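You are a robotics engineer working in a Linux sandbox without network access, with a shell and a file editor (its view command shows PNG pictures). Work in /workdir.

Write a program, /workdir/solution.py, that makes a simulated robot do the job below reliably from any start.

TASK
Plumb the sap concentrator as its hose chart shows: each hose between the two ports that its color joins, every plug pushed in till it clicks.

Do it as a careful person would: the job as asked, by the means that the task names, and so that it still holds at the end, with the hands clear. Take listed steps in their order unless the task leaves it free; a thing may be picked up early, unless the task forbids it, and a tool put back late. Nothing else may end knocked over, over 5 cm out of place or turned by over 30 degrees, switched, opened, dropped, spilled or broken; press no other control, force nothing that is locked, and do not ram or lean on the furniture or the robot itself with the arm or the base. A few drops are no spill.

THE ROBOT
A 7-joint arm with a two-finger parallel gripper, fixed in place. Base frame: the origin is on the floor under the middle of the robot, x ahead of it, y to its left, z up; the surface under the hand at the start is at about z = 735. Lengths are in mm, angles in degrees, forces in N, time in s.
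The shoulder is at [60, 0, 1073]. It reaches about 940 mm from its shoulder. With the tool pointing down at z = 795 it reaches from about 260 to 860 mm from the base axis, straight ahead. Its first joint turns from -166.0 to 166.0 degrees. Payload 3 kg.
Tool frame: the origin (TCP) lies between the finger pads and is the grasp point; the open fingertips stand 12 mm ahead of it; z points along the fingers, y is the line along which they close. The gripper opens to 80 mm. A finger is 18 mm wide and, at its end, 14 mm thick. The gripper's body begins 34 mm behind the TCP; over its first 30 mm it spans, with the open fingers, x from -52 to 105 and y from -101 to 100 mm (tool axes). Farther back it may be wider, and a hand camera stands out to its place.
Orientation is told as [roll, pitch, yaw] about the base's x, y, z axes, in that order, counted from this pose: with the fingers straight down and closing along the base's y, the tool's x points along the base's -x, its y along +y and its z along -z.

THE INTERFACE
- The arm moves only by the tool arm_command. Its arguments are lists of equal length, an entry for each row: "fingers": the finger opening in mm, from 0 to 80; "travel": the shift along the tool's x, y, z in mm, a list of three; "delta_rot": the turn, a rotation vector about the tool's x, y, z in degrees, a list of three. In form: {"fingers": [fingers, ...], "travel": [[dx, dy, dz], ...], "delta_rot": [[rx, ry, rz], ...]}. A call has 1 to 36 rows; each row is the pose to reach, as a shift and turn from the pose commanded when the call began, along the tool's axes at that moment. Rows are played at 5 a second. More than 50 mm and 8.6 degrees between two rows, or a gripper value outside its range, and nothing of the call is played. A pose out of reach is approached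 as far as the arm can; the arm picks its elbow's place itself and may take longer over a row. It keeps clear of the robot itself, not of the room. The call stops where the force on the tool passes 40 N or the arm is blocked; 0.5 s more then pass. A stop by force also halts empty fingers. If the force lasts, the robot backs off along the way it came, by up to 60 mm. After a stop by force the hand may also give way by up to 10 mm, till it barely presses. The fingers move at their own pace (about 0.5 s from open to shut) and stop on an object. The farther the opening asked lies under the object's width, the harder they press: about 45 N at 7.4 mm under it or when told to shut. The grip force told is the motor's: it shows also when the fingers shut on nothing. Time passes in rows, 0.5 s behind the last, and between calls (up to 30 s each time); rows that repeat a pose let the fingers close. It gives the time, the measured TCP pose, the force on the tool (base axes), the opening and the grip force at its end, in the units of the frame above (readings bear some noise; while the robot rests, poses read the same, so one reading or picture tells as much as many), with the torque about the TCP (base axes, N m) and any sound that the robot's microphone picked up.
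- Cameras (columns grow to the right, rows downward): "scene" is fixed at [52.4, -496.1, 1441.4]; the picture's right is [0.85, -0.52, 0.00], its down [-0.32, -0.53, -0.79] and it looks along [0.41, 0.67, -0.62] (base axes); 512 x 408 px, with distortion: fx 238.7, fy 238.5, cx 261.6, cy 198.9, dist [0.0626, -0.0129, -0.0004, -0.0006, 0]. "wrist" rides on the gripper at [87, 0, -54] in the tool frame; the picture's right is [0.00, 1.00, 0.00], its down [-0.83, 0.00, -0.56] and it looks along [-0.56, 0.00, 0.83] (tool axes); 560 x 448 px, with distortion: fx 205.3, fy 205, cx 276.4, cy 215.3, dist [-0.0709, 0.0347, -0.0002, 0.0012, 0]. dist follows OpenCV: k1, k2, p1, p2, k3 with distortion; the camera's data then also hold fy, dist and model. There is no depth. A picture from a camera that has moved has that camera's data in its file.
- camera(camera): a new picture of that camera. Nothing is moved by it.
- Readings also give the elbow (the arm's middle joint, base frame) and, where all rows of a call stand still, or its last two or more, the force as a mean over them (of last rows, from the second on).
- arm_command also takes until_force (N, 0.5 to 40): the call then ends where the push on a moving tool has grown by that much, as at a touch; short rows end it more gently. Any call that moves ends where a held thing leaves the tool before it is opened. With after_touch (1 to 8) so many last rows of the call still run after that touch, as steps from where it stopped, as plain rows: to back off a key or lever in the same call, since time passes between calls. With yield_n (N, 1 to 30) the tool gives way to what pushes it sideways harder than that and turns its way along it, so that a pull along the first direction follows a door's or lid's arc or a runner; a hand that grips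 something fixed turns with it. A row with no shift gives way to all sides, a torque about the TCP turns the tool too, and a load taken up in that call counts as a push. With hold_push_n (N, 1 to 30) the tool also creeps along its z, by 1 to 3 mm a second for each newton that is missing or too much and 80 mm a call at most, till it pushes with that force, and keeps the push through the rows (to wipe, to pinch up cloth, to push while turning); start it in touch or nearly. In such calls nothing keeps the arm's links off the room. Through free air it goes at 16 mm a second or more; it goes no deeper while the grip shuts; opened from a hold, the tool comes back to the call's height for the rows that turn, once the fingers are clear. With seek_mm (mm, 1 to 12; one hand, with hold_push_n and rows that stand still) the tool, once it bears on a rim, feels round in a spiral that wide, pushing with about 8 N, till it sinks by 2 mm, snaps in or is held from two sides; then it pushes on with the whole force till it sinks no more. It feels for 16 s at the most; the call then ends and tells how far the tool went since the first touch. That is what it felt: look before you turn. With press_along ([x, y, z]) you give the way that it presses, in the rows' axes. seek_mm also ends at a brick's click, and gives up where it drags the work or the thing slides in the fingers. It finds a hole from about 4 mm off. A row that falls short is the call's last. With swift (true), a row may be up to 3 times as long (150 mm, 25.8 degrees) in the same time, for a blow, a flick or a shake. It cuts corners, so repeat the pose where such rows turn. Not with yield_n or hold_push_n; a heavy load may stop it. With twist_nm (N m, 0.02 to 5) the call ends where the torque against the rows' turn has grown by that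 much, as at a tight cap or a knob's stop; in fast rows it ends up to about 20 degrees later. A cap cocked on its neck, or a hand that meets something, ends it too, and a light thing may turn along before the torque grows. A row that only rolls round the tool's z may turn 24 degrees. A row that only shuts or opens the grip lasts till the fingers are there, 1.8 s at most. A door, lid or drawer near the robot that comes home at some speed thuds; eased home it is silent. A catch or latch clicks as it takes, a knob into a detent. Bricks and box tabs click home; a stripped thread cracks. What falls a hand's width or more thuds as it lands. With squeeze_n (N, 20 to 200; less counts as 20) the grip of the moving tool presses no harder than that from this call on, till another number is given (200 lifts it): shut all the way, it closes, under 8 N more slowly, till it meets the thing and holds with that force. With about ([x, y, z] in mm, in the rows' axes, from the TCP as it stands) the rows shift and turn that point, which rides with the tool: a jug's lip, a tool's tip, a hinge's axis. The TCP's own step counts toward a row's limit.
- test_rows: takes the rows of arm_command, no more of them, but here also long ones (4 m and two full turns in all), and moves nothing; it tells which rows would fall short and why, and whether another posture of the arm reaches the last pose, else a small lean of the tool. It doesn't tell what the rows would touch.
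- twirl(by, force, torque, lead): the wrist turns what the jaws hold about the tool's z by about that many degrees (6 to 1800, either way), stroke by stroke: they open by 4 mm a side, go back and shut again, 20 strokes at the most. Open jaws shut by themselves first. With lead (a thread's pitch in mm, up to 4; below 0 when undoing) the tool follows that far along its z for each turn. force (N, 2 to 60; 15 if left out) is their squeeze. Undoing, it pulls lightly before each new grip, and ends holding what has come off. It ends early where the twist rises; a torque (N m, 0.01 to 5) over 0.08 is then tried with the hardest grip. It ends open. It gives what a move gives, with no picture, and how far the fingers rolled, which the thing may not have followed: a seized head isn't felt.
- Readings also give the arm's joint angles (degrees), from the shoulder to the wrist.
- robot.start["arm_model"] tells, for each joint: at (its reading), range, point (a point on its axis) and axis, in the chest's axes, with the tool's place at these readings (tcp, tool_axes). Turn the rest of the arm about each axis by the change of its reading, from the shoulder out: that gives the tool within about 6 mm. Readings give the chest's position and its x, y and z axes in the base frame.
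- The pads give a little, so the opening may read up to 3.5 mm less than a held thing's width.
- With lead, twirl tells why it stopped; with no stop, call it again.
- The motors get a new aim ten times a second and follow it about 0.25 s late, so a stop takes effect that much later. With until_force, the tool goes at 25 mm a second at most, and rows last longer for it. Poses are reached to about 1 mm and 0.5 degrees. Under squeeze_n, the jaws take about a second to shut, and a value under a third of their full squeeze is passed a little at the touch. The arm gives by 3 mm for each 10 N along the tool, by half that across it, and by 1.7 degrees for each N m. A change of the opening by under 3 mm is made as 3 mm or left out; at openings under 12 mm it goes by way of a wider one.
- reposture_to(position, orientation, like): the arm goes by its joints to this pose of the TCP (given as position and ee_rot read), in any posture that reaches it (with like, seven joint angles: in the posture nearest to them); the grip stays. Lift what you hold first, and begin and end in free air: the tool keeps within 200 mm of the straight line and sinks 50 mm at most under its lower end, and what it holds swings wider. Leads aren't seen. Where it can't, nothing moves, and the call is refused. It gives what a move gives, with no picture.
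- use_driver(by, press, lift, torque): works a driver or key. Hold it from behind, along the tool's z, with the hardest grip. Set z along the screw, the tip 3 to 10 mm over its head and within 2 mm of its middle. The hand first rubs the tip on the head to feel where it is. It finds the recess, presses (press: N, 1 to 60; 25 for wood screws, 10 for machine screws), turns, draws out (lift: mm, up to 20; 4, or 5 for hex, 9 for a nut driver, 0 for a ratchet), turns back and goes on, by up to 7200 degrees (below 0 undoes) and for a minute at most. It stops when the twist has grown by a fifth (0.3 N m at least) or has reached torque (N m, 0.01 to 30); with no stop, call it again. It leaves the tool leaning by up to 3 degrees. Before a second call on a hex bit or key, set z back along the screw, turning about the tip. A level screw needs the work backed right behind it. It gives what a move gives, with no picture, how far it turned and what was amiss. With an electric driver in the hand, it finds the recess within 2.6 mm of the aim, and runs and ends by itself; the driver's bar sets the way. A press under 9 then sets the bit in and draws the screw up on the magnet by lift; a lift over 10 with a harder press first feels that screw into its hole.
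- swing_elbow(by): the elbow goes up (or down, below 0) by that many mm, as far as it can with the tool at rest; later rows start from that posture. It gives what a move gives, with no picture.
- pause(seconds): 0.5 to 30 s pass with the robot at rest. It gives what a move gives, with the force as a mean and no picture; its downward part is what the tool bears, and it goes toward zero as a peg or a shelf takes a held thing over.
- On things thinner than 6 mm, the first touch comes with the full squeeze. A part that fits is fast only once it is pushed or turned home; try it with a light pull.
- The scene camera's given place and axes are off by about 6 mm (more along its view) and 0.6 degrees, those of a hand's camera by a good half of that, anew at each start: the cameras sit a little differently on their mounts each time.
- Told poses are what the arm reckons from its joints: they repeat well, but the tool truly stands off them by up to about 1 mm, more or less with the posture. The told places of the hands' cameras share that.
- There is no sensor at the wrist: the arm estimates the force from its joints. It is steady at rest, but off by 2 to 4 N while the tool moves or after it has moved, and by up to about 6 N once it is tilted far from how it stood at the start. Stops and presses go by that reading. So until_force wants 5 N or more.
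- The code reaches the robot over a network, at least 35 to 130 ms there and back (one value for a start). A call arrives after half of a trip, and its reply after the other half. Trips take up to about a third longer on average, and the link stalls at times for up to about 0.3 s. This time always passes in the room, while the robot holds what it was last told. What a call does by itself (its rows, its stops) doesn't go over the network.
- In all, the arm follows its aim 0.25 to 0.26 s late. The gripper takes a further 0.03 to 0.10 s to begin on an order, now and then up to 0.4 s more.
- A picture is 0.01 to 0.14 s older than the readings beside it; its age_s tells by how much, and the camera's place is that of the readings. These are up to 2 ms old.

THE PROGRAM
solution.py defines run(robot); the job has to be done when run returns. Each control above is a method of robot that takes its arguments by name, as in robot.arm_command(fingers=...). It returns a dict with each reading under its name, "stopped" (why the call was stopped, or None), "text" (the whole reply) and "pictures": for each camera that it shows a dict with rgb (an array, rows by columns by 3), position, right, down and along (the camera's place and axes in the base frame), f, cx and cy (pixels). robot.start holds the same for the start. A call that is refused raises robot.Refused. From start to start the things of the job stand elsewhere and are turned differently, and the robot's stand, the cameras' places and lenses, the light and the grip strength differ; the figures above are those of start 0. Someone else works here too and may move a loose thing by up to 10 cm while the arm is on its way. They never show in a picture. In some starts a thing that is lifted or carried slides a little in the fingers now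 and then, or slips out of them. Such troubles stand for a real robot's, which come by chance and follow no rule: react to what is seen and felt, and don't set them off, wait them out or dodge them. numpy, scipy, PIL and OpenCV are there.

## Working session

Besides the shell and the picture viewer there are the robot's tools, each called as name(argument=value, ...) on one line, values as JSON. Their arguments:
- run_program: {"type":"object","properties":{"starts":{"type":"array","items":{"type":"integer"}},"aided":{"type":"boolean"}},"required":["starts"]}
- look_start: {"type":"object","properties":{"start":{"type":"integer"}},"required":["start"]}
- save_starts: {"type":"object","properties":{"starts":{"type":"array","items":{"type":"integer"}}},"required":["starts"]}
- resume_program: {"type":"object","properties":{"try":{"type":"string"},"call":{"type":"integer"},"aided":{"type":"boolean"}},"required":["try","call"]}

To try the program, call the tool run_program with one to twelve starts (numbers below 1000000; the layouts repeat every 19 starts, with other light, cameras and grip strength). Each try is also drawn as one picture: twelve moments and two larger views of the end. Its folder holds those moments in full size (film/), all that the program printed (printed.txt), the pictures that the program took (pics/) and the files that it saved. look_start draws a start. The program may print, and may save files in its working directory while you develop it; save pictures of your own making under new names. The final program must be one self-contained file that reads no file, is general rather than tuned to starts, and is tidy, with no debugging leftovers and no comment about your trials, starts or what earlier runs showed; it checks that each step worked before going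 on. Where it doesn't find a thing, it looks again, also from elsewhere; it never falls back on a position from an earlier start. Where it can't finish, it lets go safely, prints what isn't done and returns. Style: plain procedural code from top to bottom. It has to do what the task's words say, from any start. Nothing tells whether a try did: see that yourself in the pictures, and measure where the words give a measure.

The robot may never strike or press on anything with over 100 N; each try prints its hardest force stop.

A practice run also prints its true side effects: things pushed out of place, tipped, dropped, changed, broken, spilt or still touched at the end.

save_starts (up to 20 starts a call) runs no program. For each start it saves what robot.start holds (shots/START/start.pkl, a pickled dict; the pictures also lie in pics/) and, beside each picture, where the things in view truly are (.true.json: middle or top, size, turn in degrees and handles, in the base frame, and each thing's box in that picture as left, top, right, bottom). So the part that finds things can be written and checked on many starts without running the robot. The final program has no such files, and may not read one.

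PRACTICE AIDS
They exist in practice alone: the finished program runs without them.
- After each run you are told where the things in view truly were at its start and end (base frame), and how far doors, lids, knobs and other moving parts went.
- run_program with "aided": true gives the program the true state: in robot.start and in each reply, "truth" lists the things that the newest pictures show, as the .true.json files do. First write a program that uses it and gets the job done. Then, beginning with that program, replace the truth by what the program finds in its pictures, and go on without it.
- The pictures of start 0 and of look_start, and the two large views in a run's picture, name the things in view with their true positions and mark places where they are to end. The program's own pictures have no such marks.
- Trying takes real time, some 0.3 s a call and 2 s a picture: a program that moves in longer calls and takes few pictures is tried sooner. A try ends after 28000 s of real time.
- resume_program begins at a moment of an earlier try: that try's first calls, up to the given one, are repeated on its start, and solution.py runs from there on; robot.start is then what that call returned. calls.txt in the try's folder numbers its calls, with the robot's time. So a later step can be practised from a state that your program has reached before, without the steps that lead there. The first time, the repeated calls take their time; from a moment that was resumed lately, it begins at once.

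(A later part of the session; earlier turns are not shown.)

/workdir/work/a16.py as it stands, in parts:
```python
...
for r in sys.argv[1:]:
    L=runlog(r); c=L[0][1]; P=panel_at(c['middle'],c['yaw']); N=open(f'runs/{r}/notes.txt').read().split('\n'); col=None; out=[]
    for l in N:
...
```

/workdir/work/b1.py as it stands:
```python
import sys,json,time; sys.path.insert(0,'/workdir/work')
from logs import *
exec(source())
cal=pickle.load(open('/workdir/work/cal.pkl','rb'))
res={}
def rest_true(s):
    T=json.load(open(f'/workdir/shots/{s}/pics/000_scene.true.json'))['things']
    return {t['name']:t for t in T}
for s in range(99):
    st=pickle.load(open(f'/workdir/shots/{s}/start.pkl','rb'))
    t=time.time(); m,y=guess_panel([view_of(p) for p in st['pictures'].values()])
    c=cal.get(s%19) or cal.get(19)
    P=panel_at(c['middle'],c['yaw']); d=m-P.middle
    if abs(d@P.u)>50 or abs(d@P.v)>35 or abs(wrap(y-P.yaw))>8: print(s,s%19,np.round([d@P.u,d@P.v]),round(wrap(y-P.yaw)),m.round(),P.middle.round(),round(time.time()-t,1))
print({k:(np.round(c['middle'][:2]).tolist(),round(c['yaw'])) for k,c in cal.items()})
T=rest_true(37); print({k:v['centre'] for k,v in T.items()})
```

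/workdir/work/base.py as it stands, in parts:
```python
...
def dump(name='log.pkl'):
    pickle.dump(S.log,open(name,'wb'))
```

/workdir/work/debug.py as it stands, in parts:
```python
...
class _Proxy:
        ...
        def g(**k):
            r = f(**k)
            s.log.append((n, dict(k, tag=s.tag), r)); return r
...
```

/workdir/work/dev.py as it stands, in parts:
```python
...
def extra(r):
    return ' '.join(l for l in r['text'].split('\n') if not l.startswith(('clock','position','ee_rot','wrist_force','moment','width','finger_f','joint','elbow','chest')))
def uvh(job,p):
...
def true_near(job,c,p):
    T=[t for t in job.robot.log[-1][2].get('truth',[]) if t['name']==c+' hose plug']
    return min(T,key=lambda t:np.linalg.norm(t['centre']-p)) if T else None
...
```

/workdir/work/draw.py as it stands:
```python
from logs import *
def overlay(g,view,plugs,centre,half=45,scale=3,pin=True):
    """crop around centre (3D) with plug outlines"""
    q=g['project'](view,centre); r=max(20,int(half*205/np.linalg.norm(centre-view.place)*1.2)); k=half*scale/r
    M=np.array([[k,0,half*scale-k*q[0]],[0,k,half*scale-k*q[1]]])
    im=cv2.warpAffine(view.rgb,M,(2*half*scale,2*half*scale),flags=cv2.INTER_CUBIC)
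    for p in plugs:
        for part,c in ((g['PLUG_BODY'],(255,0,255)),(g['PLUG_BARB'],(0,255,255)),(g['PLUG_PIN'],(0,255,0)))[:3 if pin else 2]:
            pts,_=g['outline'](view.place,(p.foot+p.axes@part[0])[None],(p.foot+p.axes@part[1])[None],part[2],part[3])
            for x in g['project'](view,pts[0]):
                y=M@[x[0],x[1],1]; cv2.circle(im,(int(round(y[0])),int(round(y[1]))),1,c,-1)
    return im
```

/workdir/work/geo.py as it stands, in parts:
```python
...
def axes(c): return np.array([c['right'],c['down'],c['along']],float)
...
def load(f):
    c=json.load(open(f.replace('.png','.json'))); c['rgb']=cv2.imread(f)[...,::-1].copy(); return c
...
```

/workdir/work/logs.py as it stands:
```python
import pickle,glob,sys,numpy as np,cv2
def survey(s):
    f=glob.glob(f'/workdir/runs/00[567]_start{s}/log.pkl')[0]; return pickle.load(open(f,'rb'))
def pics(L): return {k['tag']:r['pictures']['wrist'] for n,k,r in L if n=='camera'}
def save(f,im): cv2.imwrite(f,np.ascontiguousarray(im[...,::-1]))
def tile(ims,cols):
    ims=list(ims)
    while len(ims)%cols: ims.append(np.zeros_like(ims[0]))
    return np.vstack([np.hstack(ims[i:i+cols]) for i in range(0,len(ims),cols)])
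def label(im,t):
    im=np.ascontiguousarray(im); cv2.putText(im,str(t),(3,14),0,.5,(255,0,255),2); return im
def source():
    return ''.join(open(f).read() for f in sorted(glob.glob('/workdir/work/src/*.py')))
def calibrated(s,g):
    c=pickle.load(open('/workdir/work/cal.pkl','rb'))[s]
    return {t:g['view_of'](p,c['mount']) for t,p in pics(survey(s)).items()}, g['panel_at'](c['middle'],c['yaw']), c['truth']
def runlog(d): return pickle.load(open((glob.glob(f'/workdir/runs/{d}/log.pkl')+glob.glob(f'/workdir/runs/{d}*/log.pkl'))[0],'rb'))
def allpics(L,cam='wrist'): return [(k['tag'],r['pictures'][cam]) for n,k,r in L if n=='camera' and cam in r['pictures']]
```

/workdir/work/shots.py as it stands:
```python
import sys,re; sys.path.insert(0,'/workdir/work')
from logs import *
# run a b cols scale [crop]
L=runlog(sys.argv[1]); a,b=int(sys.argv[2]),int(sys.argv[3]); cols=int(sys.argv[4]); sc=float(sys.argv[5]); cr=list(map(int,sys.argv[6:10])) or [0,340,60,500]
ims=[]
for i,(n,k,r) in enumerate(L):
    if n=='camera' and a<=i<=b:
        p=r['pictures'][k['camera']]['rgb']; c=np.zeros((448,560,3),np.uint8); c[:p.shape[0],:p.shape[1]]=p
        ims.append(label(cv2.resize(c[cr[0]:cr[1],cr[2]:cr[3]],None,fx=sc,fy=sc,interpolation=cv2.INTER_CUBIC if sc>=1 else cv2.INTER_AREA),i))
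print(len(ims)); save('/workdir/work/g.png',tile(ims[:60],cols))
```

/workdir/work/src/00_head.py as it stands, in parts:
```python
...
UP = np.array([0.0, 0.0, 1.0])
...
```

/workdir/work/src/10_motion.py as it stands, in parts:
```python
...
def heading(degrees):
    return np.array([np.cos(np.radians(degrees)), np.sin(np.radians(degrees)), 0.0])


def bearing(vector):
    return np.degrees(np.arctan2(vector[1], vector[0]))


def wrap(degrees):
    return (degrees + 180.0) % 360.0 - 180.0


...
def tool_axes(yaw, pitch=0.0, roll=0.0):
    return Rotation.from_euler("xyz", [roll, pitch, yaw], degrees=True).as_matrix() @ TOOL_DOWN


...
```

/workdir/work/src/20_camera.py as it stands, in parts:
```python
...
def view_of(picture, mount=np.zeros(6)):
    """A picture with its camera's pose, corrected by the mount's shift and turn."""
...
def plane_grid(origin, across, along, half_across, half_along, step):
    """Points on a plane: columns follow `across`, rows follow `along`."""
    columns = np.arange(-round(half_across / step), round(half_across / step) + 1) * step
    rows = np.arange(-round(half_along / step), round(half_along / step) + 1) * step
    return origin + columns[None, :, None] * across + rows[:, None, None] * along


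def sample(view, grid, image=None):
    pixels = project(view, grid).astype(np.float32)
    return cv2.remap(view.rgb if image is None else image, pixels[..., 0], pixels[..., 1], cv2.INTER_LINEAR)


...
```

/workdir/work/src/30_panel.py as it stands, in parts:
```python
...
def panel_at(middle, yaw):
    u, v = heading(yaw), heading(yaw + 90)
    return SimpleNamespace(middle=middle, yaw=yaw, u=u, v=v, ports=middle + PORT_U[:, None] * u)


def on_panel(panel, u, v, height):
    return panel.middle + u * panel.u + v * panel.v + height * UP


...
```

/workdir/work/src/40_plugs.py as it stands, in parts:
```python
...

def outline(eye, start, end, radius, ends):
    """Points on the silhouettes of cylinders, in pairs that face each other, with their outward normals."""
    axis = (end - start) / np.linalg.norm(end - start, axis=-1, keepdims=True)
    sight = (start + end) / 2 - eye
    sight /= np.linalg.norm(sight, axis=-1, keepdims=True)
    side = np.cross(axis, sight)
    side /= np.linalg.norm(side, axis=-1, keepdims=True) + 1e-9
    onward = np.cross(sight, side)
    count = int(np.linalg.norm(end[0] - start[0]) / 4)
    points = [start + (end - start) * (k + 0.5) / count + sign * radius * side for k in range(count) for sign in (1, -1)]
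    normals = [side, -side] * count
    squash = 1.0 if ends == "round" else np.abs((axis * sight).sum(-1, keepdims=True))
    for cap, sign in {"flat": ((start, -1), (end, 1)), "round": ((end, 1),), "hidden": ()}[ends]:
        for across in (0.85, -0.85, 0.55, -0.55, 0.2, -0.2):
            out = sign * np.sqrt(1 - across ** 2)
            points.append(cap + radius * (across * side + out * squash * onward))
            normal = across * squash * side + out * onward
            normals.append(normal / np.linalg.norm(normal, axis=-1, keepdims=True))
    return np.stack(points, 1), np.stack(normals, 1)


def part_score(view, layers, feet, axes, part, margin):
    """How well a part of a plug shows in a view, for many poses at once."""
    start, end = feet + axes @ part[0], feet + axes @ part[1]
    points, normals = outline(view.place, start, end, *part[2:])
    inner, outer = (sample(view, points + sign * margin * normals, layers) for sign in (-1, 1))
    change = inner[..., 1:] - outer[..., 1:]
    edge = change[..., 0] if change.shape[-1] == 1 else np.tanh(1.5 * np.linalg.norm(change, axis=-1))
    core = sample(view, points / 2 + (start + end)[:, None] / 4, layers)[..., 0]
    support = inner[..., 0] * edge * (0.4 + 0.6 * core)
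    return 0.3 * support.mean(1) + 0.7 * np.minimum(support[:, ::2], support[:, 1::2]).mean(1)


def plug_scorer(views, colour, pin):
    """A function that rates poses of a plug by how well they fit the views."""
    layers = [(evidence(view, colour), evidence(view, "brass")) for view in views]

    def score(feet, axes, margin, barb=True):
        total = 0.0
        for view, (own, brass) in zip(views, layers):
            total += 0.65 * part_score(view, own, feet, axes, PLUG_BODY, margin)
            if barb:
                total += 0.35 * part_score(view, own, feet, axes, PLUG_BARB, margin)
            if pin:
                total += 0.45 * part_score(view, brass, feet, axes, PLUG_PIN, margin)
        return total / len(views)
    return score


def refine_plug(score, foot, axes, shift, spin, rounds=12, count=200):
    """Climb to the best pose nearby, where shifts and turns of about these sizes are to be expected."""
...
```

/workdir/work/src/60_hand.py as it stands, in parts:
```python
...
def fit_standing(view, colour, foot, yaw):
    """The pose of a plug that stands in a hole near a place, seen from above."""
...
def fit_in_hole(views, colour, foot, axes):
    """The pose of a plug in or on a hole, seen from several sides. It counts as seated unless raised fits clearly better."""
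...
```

View /workdir/work/g.png

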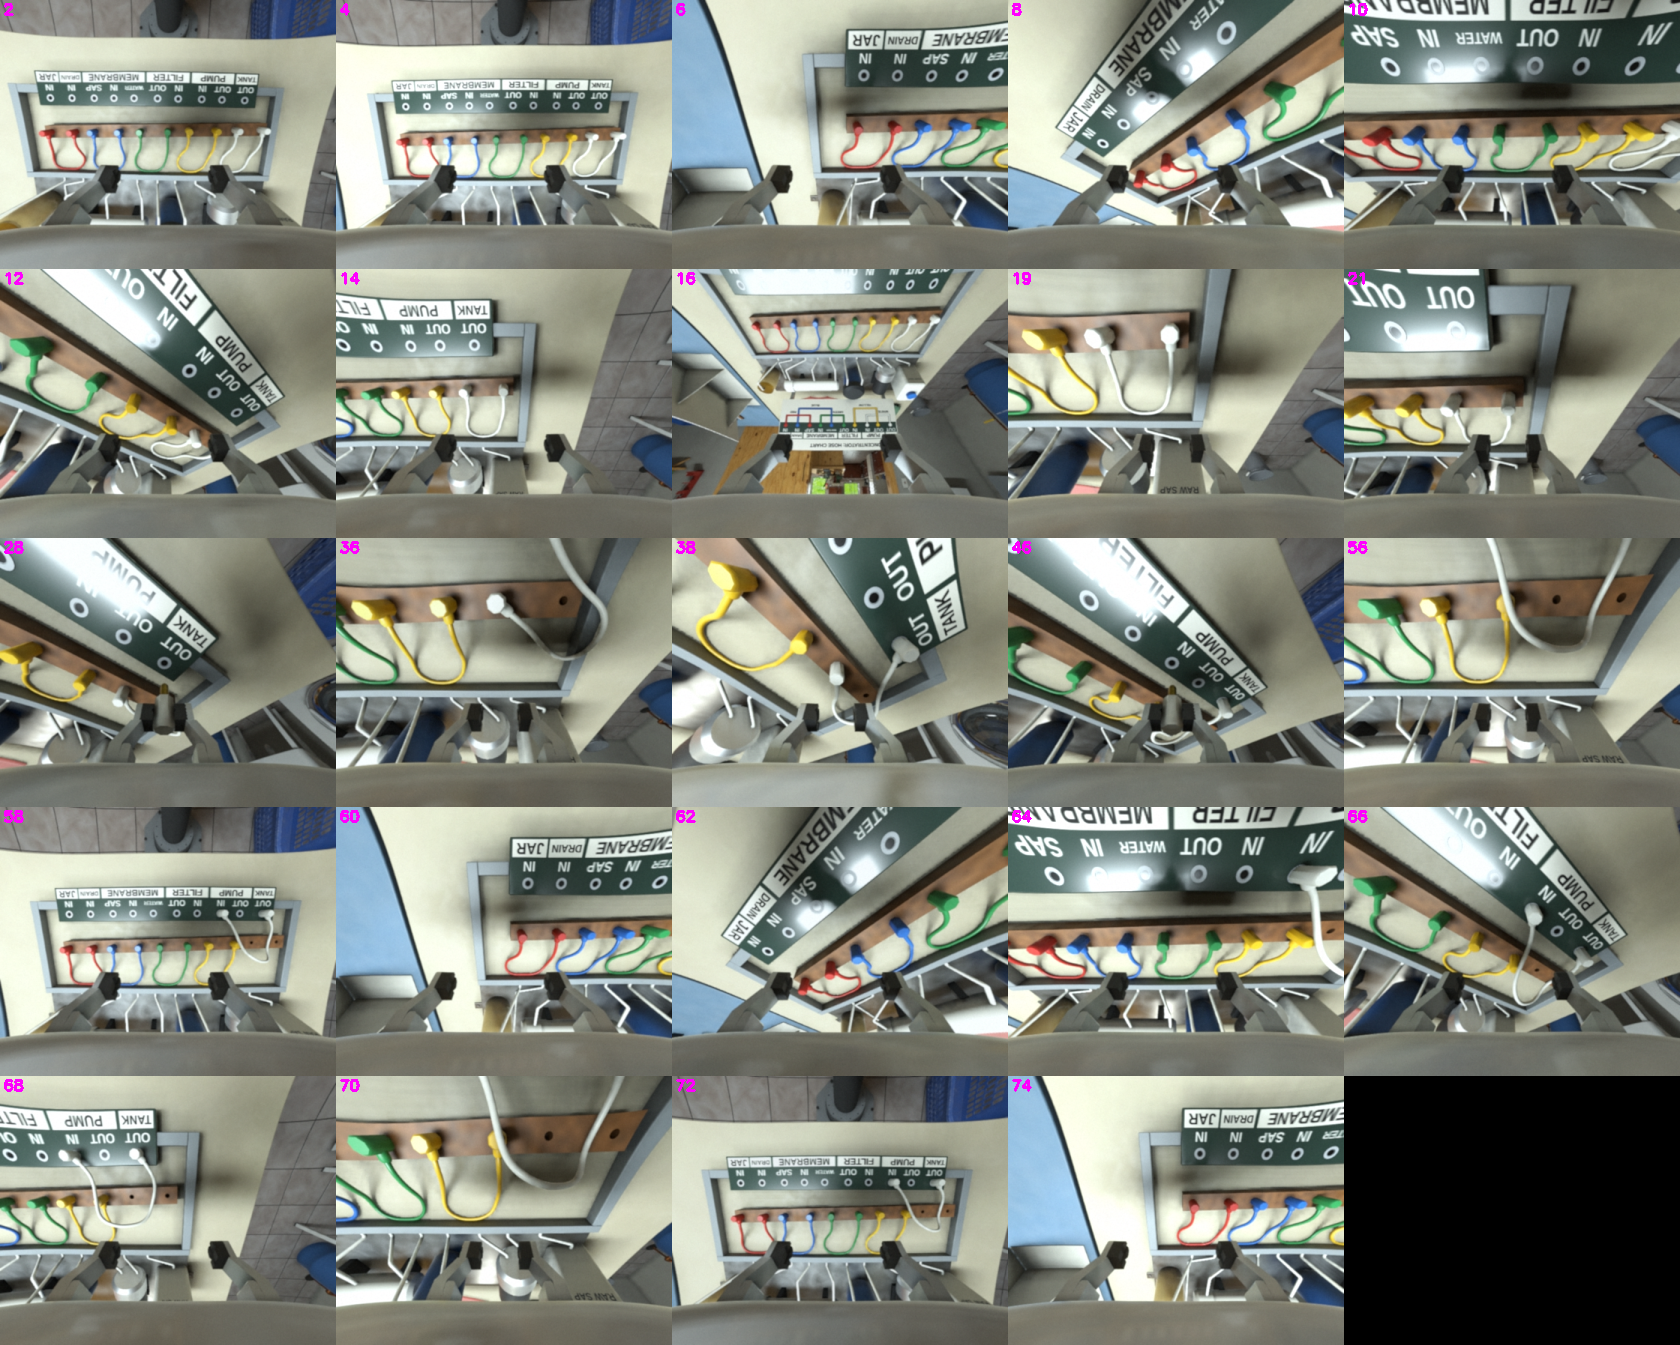

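```bash
cd /workdir
cat > work/mkpicks.py <<'E'
import sys,json,time,re,os; sys.path.insert(0,'/workdir/work')
from logs import *
exec(source())
out=[]
for d in sorted(glob.glob('/workdir/runs/0[12]*_start*')):
    name=os.path.basename(d)
    if int(name[:3])<16 or not os.path.exists(d+'/notes.txt') or not os.path.exists(d+'/log.pkl'): continue
    L=pickle.load(open(d+'/log.pkl','rb')); c=L[0][1]
    if 'mount' not in c: continue
    cams=[i for i,(n,k,r) in enumerate(L) if n=='camera']
    for line in open(d+'/notes.txt'):
        m=re.match(r'(\d+) pick (white|yellow|green|blue|red) s([\d.]+) yaw (\S+)(?: h(\S+))?',line)
        if not m: continue
        i=int(m[1]); 
        if i not in cams or cams.index(i)==0: continue
        j=cams[cams.index(i)-1]
        at=np.array(L[i-1][2]['position'])
        T=[t for t in L[i][2].get('truth',[])+L[j][2].get('truth',[]) if t['name']==m[2]+' hose plug']
        if not T: continue
        t=min(T,key=lambda t:np.linalg.norm((t['centre']-at)[:2]))
        out.append(dict(run=name,i=i,colour=m[2],score=float(m[3]),h=float(m[5] or 0),truth=t,at=at,pics=[L[j][2]['pictures']['wrist'],L[i][2]['pictures']['wrist']],mount=c['mount'],middle=c['middle'],yaw=c['yaw']))
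pickle.dump(out,open('/workdir/work/picks.pkl','wb'))
print(len(out))
for p in out:
    if p['h']>2 or p['truth']['centre'][2]>767: print(p['run'],p['i'],p['colour'],p['score'],p['h'],p['truth']['centre'][2]-766,p['truth']['tilt'])
E
python3 work/mkpicks.py
```

```text
188
018_start18 71 red 0.55 4.0 0.0 3
019_start14 150 white 0.62 0.0 7.0 6
021_start33 325 yellow 0.35 5.0 6.0 1
021_start33 397 yellow 0.4 3.0 5.0 1
021_start33 527 blue 0.72 11.0 0.0 0
021_start33 552 blue 0.71 6.0 1.0 3
021_start35 79 white 0.66 14.0 14.0 2
021_start35 237 red 0.59 11.0 0.0 0
021_start36 65 yellow 0.47 4.0 0.0 0
021_start36 86 yellow 0.51 5.0 1.0 3
021_start36 127 green 0.61 7.0 1.0 3
021_start36 176 blue 0.66 5.0 1.0 3
021_start36 221 red 0.6 3.0 1.0 4
021_start38 168 blue 0.66 6.0 1.0 3
021_start38 214 red 0.56 10.0 1.0 3
021_start39 371 blue 0.58 4.0 1.0 4
021_start39 416 red 0.52 11.0 1.0 4
021_start40 62 yellow 0.45 5.0 0.0 0
021_start41 128 green 0.66 5.0 1.0 4
021_start42 167 yellow 0.49 3.0 1.0 3
021_start42 190 green 0.62 11.0 0.0 0
021_start42 256 blue 0.67 15.0 1.0 3
021_start42 303 red 0.54 8.0 1.0 4
021_start43 307 red 0.72 12.0 0.0 1
021_start44 250 red 0.56 3.0 0.0 3
```

```bash
cd /workdir; cat > work/b2.py <<'E'
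import sys; sys.path.insert(0,'/workdir/work')
from draw import *
exec(source()); g=globals()
P=pickle.load(open('/workdir/work/picks.pkl','rb')); ims=[]
for p in [p for p in P if p['h']>2][:18]:
    V=[view_of(x,p['mount']) for x in p['pics']]
    hole=np.r_[p['at'][:2],p['middle'][2]]
    a=fit_standing(V[0],p['colour'],hole,p['yaw'])
    score=plug_scorer(V,p['colour'],pin=False)
    seated = refine_plug(score, a.foot, a.axes, (2, 2, 0.3), (1, 1, 2), rounds=8)
    b=fit_in_hole(V,p['colour'],a.foot,a.axes)
    for v in V: ims.append(label(overlay(g,v,[b],hole+15*UP,30,4,False),f"{p['run'][-2:]} {seated.score:.2f} {b.score:.2f} h{b.foot[2]-hole[2]:.0f}"))
save('/workdir/work/g.png',tile(ims,6))
E
python3 work/b2.py
```

```text
(no output)
```

View /workdir/work/g.png

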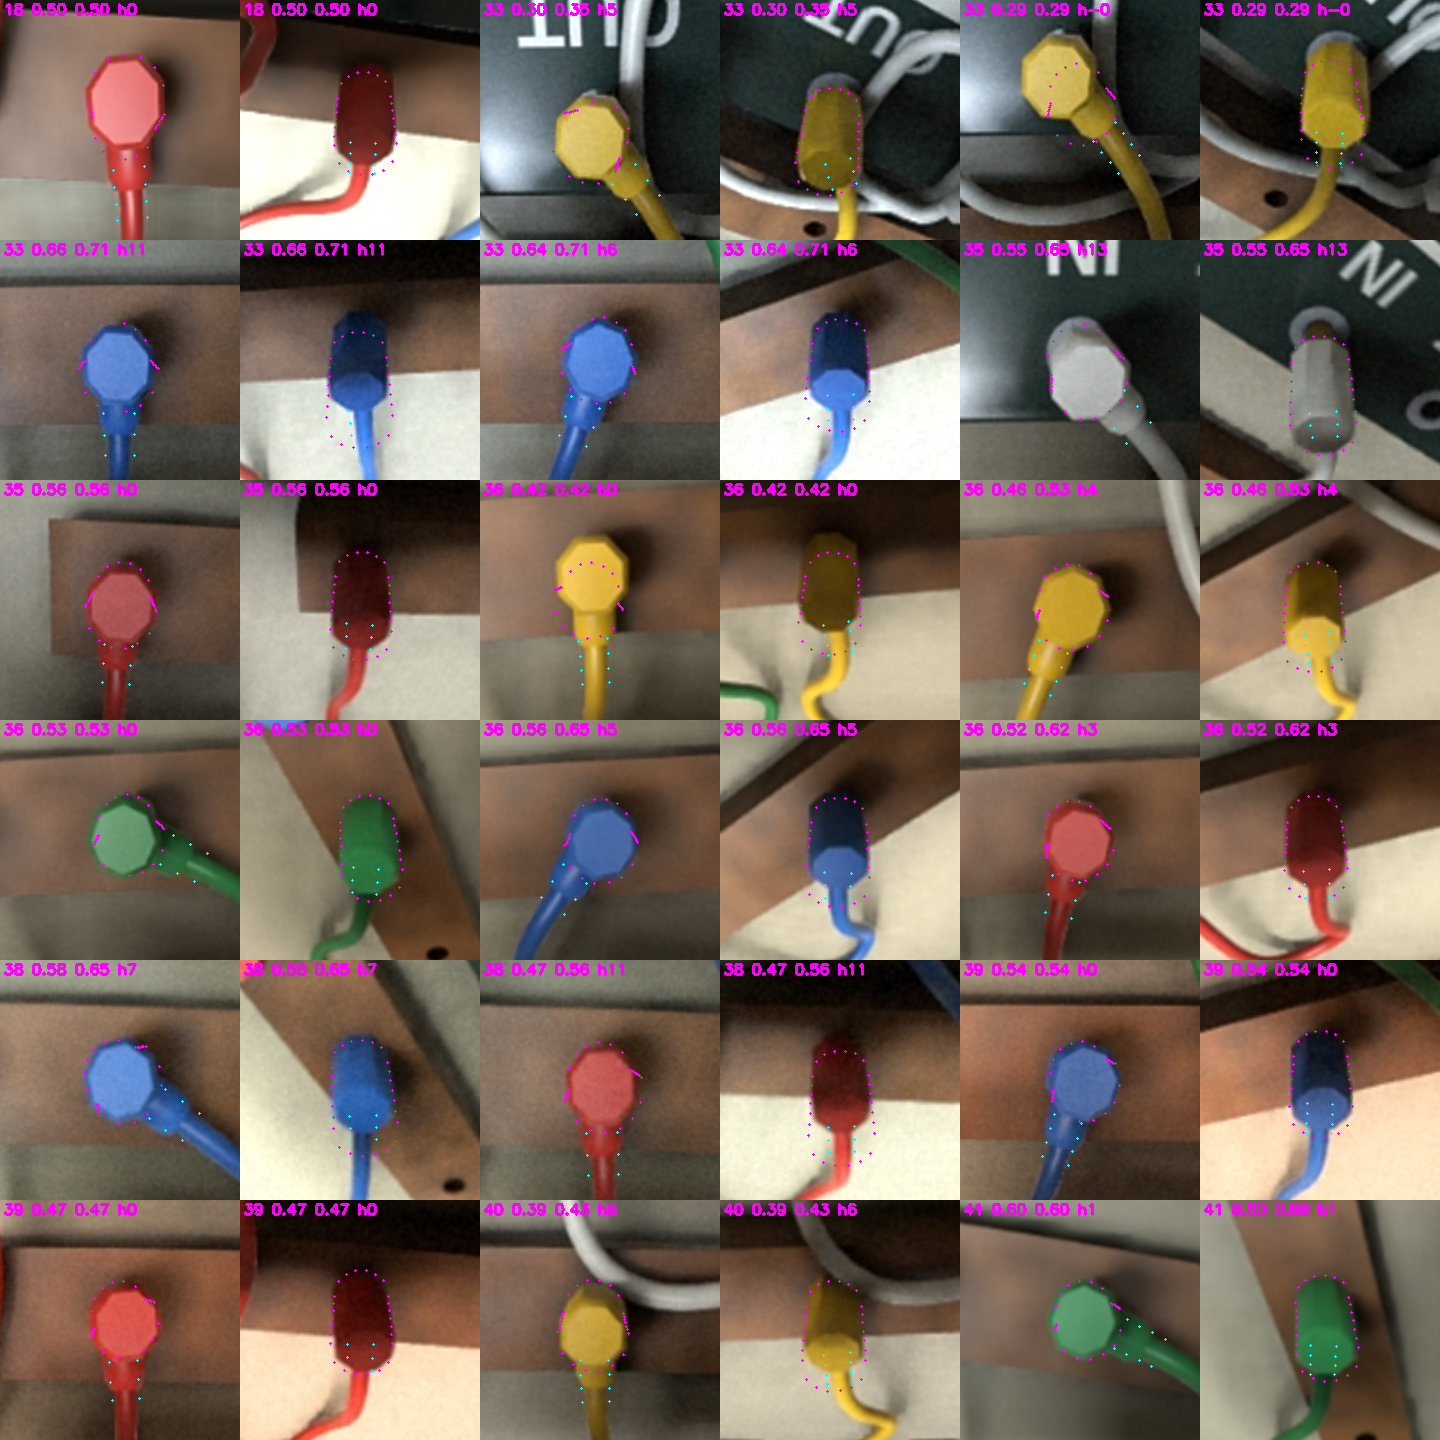

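```bash
cd /workdir; cp -r work/src work/bak/src_ctx5a; python3 - <<'E'
f='/workdir/work/src/40_plugs.py'; s=open(f).read()
a=s.index('def outline('); b=s.index('def plug_scorer')
s=s[:a]+'''def outline(eye, start, end, radius, ends):
    """Points on the silhouettes of cylinders, in pairs that face each other.

    Each comes with its outward normal, which is as long as the piece of outline that the point stands for.
    """
    length = np.linalg.norm(end[0] - start[0])
    axis, sight, count = (end - start) / length, (start + end) / 2 - eye, int(length / 4)
    sight /= np.linalg.norm(sight, axis=-1, keepdims=True)
    broadside = np.cross(axis, sight) + 1e-9
    side = broadside / np.linalg.norm(broadside, axis=-1, keepdims=True)
    onward = np.cross(sight, side)
    points = [start + (end - start) * (k + 0.5) / count + sign * radius * side for k in range(count) for sign in (1, -1)]
    normals = [broadside * length / count, -broadside * length / count] * count
    squash = 1.0 if ends == "round" else np.abs((axis * sight).sum(-1, keepdims=True))
    for cap, sign in {"flat": ((start, -1), (end, 1)), "round": ((end, 1),), "hidden": ()}[ends]:
        for angle in (15, 165, 45, 135, 75, 105):
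            across, out, _ = heading(sign * angle)
            points.append(cap + radius * (across * side + out * squash * onward))
            normals.append(radius * np.pi / 6 * (across * squash * side + out * onward))
    return np.stack(points, 1), np.stack(normals, 1)


def part_score(view, layers, feet, axes, part, margin):
    """How well a part of a plug shows in a view, for many poses at once."""
    start, end = feet + axes @ part[0], feet + axes @ part[1]
    points, normals = outline(view.place, start, end, *part[2:])
    weights = np.linalg.norm(normals, axis=-1)
    inner, outer = (sample(view, points + sign * margin * normals / weights[..., None], layers) for sign in (-1, 1))
    change = inner[..., 1:] - outer[..., 1:]
    edge = change[..., 0] if change.shape[-1] == 1 else np.tanh(1.5 * np.linalg.norm(change, axis=-1))
    core = sample(view, points / 2 + (start + end)[:, None] / 4, layers)[..., 0]
    support = inner[..., 0] * edge * (0.4 + 0.6 * core) * weights / weights.sum(1, keepdims=True)
    return 0.3 * support.sum(1) + 1.4 * np.minimum(support[:, ::2], support[:, 1::2]).sum(1)


'''+s[b:]
open(f,'w').write(s)
E
cat > work/b3.py <<'E'
import sys; sys.path.insert(0,'/workdir/work')
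from draw import *
src=sys.argv[1] if len(sys.argv)>1 else 'src'
exec(''.join(open(f).read() for f in sorted(glob.glob(f'/workdir/work/{src}/*.py')))); g=globals()
P=pickle.load(open('/workdir/work/picks.pkl','rb')); R=[]
for p in P:
    V=[view_of(x,p['mount']) for x in p['pics']]; t=p['truth']
    hole=np.r_[p['at'][:2]+[2,-1],p['middle'][2]]
    a=fit_standing(V[0],p['colour'],hole,p['yaw'])
    score=plug_scorer(V,p['colour'],pin=False); body=lambda *x: score(*x,barb=False)
    seated = refine_plug(body, a.foot, a.axes, (2, 2, 0.3), (1, 1, 0), rounds=8)
    raised = max((refine_plug(body, a.foot + lift * UP, a.axes, (3, 3, 3), (4, 4, 0), rounds=8) for lift in (5, 11, 17)), key=lambda plug: plug.score)
    ax=tool_axes(t['yaw'])
    e=lambda q: (heading(t['yaw'])@(q.foot+q.axes@[0,4.5,5]-t['centre']),heading(t['yaw']+90)@(q.foot+q.axes@[0,4.5,5]-t['centre']))
    R.append((*e(a),*e(seated),wrap(bearing(a.axes[:,1])-90-t['yaw']),a.score,seated.score,raised.score,raised.foot[2]-hole[2],t['centre'][2]-766))
    r=R[-1]
    if max(np.abs(r[:4]))>3.5 or abs(r[4])>12 or r[-1]>1 or (r[7]>r[6]+0.02 and r[8]>2.5): print(p['run'],p['i'],p['colour'],np.round(r[:5],1),np.round(r[5:8],2),np.round(r[8:],1))
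R=np.array(R); print(R.mean(0).round(2)); print(R.std(0).round(2)); print(np.percentile(R[:,5:7],[0,2,10,50],axis=0).round(2))
E
(python3 work/b3.py bak/src_ctx5a | tail -6 > /tmp/old.txt &  python3 work/b3.py > /tmp/new.txt; wait); cat /tmp/old.txt; echo; cat /tmp/new.txt
```

```text
[-0.47 -0.64 -0.23 -0.62 -0.64  0.67  0.44  0.46  1.84  0.51]
[1.18 2.2  0.9  1.99 4.98 0.14 0.08 0.08 2.99 1.31]
[[0.3  0.06]
 [0.36 0.25]
 [0.5  0.35]
 [0.67 0.44]]

016_start29 42 white [-0.4 -3.5 -0.7 -3.2  1.4] [0.84 0.58 0.59] [0.2 1. ]
016_start31 165 blue [-0.6 -1.8 -0.2 -1.  -2.7] [0.69 0.45 0.47] [3.3 1. ]
016_start32 85 yellow [-0.8 -0.9  0.  -0.9 -4. ] [0.56 0.39 0.42] [3.2 0. ]
018_start18 71 red [ 0.2  3.8  0.2  3.4 -0.6] [0.67 0.37 0.45] [-3.8  0. ]
019_start14 150 white [-0.7  0.1 -0.6  1.  -0.5] [0.7  0.42 0.5 ] [4.9 7. ]
019_start4 128 white [-1.8 -3.4 -1.9 -3.2 43.9] [0.67 0.38 0.37] [0.3 1. ]
021_start33 325 yellow [0.4 1.5 0.3 3.3 1.5] [0.31 0.25 0.3 ] [3. 6.]
021_start33 397 yellow [-1.1  8.8  0.8  3.4 -8.4] [0.45 0.27 0.29] [2.1 5. ]
021_start33 552 blue [-1.5 -2.4 -1.1 -1.4 -2. ] [0.67 0.47 0.49] [4. 1.]
021_start35 79 white [ 0.5 -1.3  0.5 -2.1 -2.9] [0.73 0.45 0.5 ] [14.4 14. ]
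021_start38 149 blue [-0.1  0.1  0.1  0.4 -1.8] [0.71 0.47 0.49] [3.3 0. ]
021_start42 167 yellow [-3.6 -1.5 -1.4 -0.7  9.6] [0.5  0.39 0.38] [3.2 1. ]
021_start42 256 blue [-1.7 -1.9 -0.4 -0.5 -3.3] [0.64 0.41 0.46] [5.6 1. ]
[-0.3  -0.56 -0.23 -0.64 -0.32  0.68  0.45  0.46  0.41  0.51]
[0.91 1.16 0.73 0.94 3.7  0.12 0.07 0.06 2.56 1.31]
[[0.31 0.25]
 [0.36 0.29]
 [0.53 0.36]
 [0.69 0.45]]
```

```bash
cd /workdir; cut -c1-100 runs/021_start33/notes.txt | head -50; python3 work/shots.py 021_start33 28 175 6 0.6 0 340 40 520
```

```text
14 stock wyyggbbrr [0, 1, 2, 3, 4, 5, 6, 7, 8, 9] t=15.1 uvh=[-305.    77.3  158.5] w=80.0 F=[1.4, -
17 [0, 2, 1, 3, 4, 6, 5, 8, 7, 9] t=21.6 uvh=[2.000e-01 6.480e+01 2.399e+02] w=80.0 F=[2.5, -2.3, 0.
35 loose white s0.83 uvh [-330.   40.  -16.] tilt 90 top 55 barb -35 el 13 t=38.2 uvh=[-339.8   26. 
39 pick white s0.70 yaw 23 h-0 t=43.4 uvh=[-221.4   63.8   79.9] w=30.9 F=[-0.4, 1.2, -1.8]  
45 lay [-221.   63.    0.] barb 177 -> [-247.4  -43.8   -0.3] t=62.1 uvh=[-220.6   64.1  299.7] w=16
49 held s0.89 [ 2.2 -0.1 -0. ] p-3 true [-0. -0. -0.] t4 t=76.8 uvh=[-220.7   64.    84.6] w=16.6 F=
55 port None False d20.2 t=87.5 uvh=[-220.8   59.9   20.7] w=16.6 F=[2.2, 0.6, 1.4] stopped in row 2
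70 stock wyyggbbrr [0, 1, 2, 3, 4, 5, 6, 7, 8, 9] t=105.3 uvh=[-309.9   79.8  160. ] w=79.6 F=[-0.3,
88 loose white s0.56 uvh [-236.  -54.   10.] tilt 87 top 94 barb 2 el 37 t=120.9 uvh=[-240.1  -73.8 
88 plan 156 pinch 70 slant 75 [4. 0. 8.] 24.0 wall (-369, 50, 0) t=120.9 uvh=[-240.1  -73.8   85.2] 
100 upright 0.55 [0.43 0.44 0.35 0.5  0.43 0.35] t=155.9 uvh=[-383.4   50.9   84.5] w=15.7 F=[-0.2, 
102 held s0.49 [ 0.9 -0.7 -0. ] p1 true [-2.  0.  1.] t4 t=162.3 uvh=[-263.1    0.5   85. ] w=15.7 F
110 port 0 True d22.4 t=184.8 uvh=[-262.7   -0.3   29.6] w=15.9 F=[2.8, 1.6, 28.1]  heard: snap
127 stock wyyggbbrr [2, 3, 4, 5, 6, 7, 8, 9] t=205.6 uvh=[-310.5   79.8  161. ] w=80.0 F=[0.9, -1.0,
131 pick white s0.68 yaw 38 h0 t=210.8 uvh=[-218.2   60.5   81.7] w=31.3 F=[1.8, 1.2, 0.3]  
141 held s0.69 [ 0.7  0.4 -0. ] p-0 true [ 0. -0.  0.] t2 t=227.6 uvh=[-1.468e+02  1.000e-01  8.480e
147 port 2 True d20.1 t=242.8 uvh=[-146.5    0.6   20.4] w=16.6 F=[0.1, -0.7, 4.3] stopped in row 2:
154 pick yellow s0.39 yaw -4 h-0 t=249.8 uvh=[-96.1  58.1  80.1] w=30.6 F=[1.9, 1.0, -0.2]  
163 held s0.66 [-0.3  0.7 -0. ] p3 true [-1. -0. -1.] t0 t=264.4 uvh=[-85.7  -0.6  85.1] w=16.6 F=[-
170 port 3 True d20.5 t=278.4 uvh=[-83.5  -0.4  20.7] w=16.6 F=[1.1, -0.6, 3.4] stopped in row 2: it
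177 pick yellow s0.50 yaw -8 h-0 t=285.5 uvh=[-169.3   60.9   79.9] w=30.6 F=[1.9, 1.2, -0.5]  
184 held s0.71 [ 1.4  0.2 -0. ] p5 true [-1. -1.  1.] t1 t=298.4 uvh=[-2.014e+02  2.000e-01  8.500e+
188 missed t=303.1 uvh=[-2.004e+02  1.000e-01  4.670e+01] w=16.6 F=[1.7, 0.8, 2.6] stopped in row 3:
190 held s0.87 [-5.2 -0.1 -0. ] p2 true [-0. -0. -6.] t1 t=305.4 uvh=[-200.6   -0.8   84.7] w=16.6 F
200 port 1 False d1.9 t=342.1 uvh=[-195.5   -4.5   38.9] w=16.6 F=[1.7, -2.0, 0.1] stopped in row 5:
215 stock ggbbrr [4, 5, 6, 7, 8, 9] t=359.1 uvh=[-311.1   80.2  160. ] w=79.6 F=[1.1, -2.5, 1.4]  st
219 not there t=363.6 uvh=[-190.8   -4.2   79.7] w=30.6 F=[0.7, -0.1, -0.5]  stops so far: 1, the ha
237 loose yellow s0.45 uvh [-185.  -35.   25.] tilt 8 top -52 barb 105 el 7 t=379.5 uvh=[-183.8  -41
237 plan 9 pinch 7 slant -7 [0. 0. 0.] 21.0 wall None t=379.5 uvh=[-183.8  -41.7   85.5] w=80.0 F=[1
245 held s0.75 [ 2.4  0.7 -0.2] p12 true [-1. -0. -0.] t3 t=394.6 uvh=[-201.1   -0.8   85.4] w=16.6 
252 port 1 False d19.4 t=414.6 uvh=[-198.9   -1.2   21.6] w=16.6 F=[-2.8, -3.7, 5.3] stopped in row 
267 stock ggbbrr [4, 5, 6, 7, 8, 9] t=432.3 uvh=[-310.5   79.4  160.4] w=79.6 F=[0.9, -1.7, 0.8]  st
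271 not there t=437.1 uvh=[-208.3    5.9   79.8] w=30.6 F=[1.5, 0.5, -0.3]  stops so far: 2, the har
289 loose yellow s0.58 uvh [-203.    4.   12.] tilt 4 top -41 barb 129 el 4 t=453.3 uvh=[-204.5   -1
289 plan 3 pinch 3 slant -4 [0. 0. 0.] 21.0 wall None t=453.3 uvh=[-204.5   -1.5   84.8] w=80.0 F=[2
297 held s0.70 [ 2.6  0.7 -0.1] p7 true [-0.  0.  0.] t3 t=467.8 uvh=[-201.4    0.3   86. ] w=16.6 F
305 port 1 False d18.2 t=491.0 uvh=[-199.3   -0.4   22.8] w=16.6 F=[2.3, -2.6, 5.6] stopped in row 4
320 stock ggbbrr [4, 5, 6, 7, 8, 9] t=508.4 uvh=[-309.6   80.2  158.2] w=80.0 F=[0.2, -0.7, 1.3]  st
325 pick yellow s0.35 yaw 39 h5 t=514.2 uvh=[-201.6   -2.7   80.7] w=31.3 F=[-0.1, 0.3, 0.2]  stops 
333 held s0.70 [ 0.3  0.4 -0. ] p3 true [-0.  0.  0.] t1 t=525.0 uvh=[-2.016e+02  2.000e-01  8.460e+
343 port 1 False d16.3 t=548.6 uvh=[-201.     0.5   24.6] w=16.6 F=[-1.5, -1.3, 8.0] stopped in row 
365 loose yellow s0.61 uvh [-204.    4.   11.] tilt 4 top -40 barb 128 el 4 t=570.1 uvh=[-204.    -2
365 plan 3 pinch 3 slant -4 [0. 0. 0.] 21.0 wall None t=570.1 uvh=[-204.    -2.5   85. ] w=80.0 F=[0
372 held s0.72 [ 2.5  0.2 -0.1] p7 true [ 1. -0. -1.] t3 t=583.8 uvh=[-2.015e+02  1.000e-01  8.490e+
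378 port 1 False d19.9 t=606.8 uvh=[-199.5    0.    21. ] w=16.6 F=[-0.8, -1.1, 4.8] stopped in row 
393 stock ggbbrr [4, 5, 6, 7, 8, 9] t=623.8 uvh=[-310.4   80.6  158.1] w=80.0 F=[-0.9, -3.2, 2.1]  s
397 pick yellow s0.40 yaw 37 h3 t=628.8 uvh=[-205.4   12.4   78.5] w=31.3 F=[-0.2, -0.4, -1.5]  stop
406 held s0.83 [ 6.7  0.1 -0. ] p4 true [ 7. -1. -2.] t1 t=641.0 uvh=[-200.6   -0.4   84.4] w=16.2 F
415 port 1 True d24.1 t=662.9 uvh=[-204.6    5.8   17.4] w=16.2 F=[0.6, -1.9, 31.4]  heard: snap sto
431 stock ggbbrr [4, 5, 6, 7, 8, 9] t=681.6 uvh=[-310.3   79.8  160.4] w=79.8 F=[0.1, -1.6, 1.5]  st
37
```

View /workdir/work/g.png

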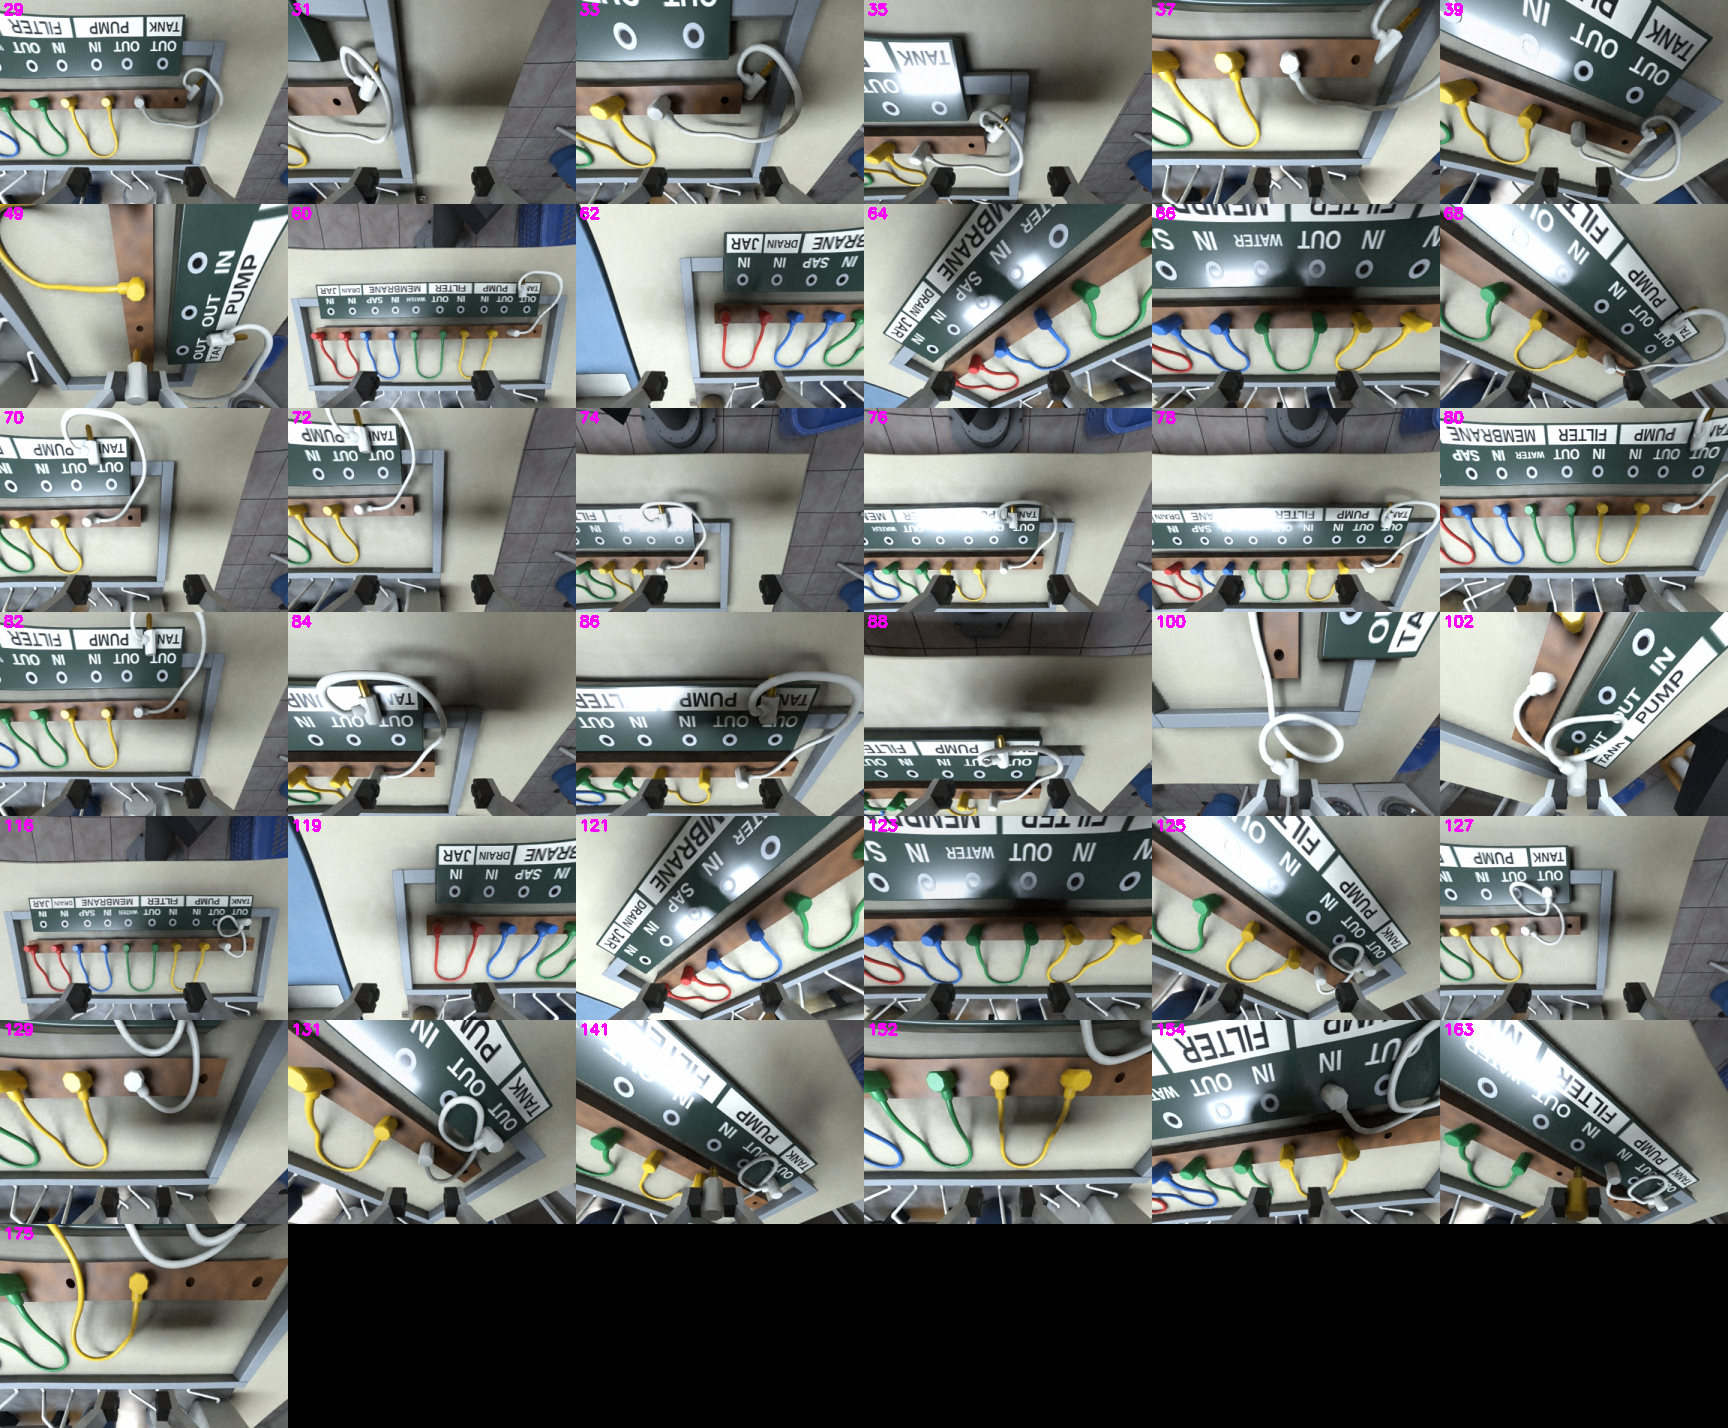

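```bash
cd /workdir; cat > work/ends.py <<'E'
import sys; sys.path.insert(0,'/workdir/work')
from logs import *
exec(source())
ims=[]
for d in sys.argv[1:]:
    L=runlog(d); c=L[0][1]
    if 'middle' not in c: continue
    P=panel_at(c['middle'],c['yaw'])
    cams=[(i,r) for i,(n,k,r) in enumerate(L) if n=='camera' and k['camera']=='wrist' and r['pictures']['wrist']['position'][2]>P.middle[2]+300]
    i,r=cams[-1]; v=view_of(r['pictures']['wrist'],c['mount'])
    im=sample(v,plane_grid(on_panel(P,0,50,12),P.u,-P.v,400,130,1.0))
    for t in r.get('truth',[]):
        if 'plug' in t['name']:
            q=np.array(t['centre'])-P.middle; cv2.putText(im,f"{wrap(t['yaw']+90-P.yaw):.0f}",(int(400+q@P.u)-14,245),0,.45,(255,0,0),1)
    ims.append(label(im,d))
save('/workdir/work/g.png',tile(ims,2))
E
python3 work/ends.py 021_start33 021_start34 021_start35 021_start36 021_start38 021_start40 021_start41 021_start42 021_start43 021_start44
```

```text
(no output)
```

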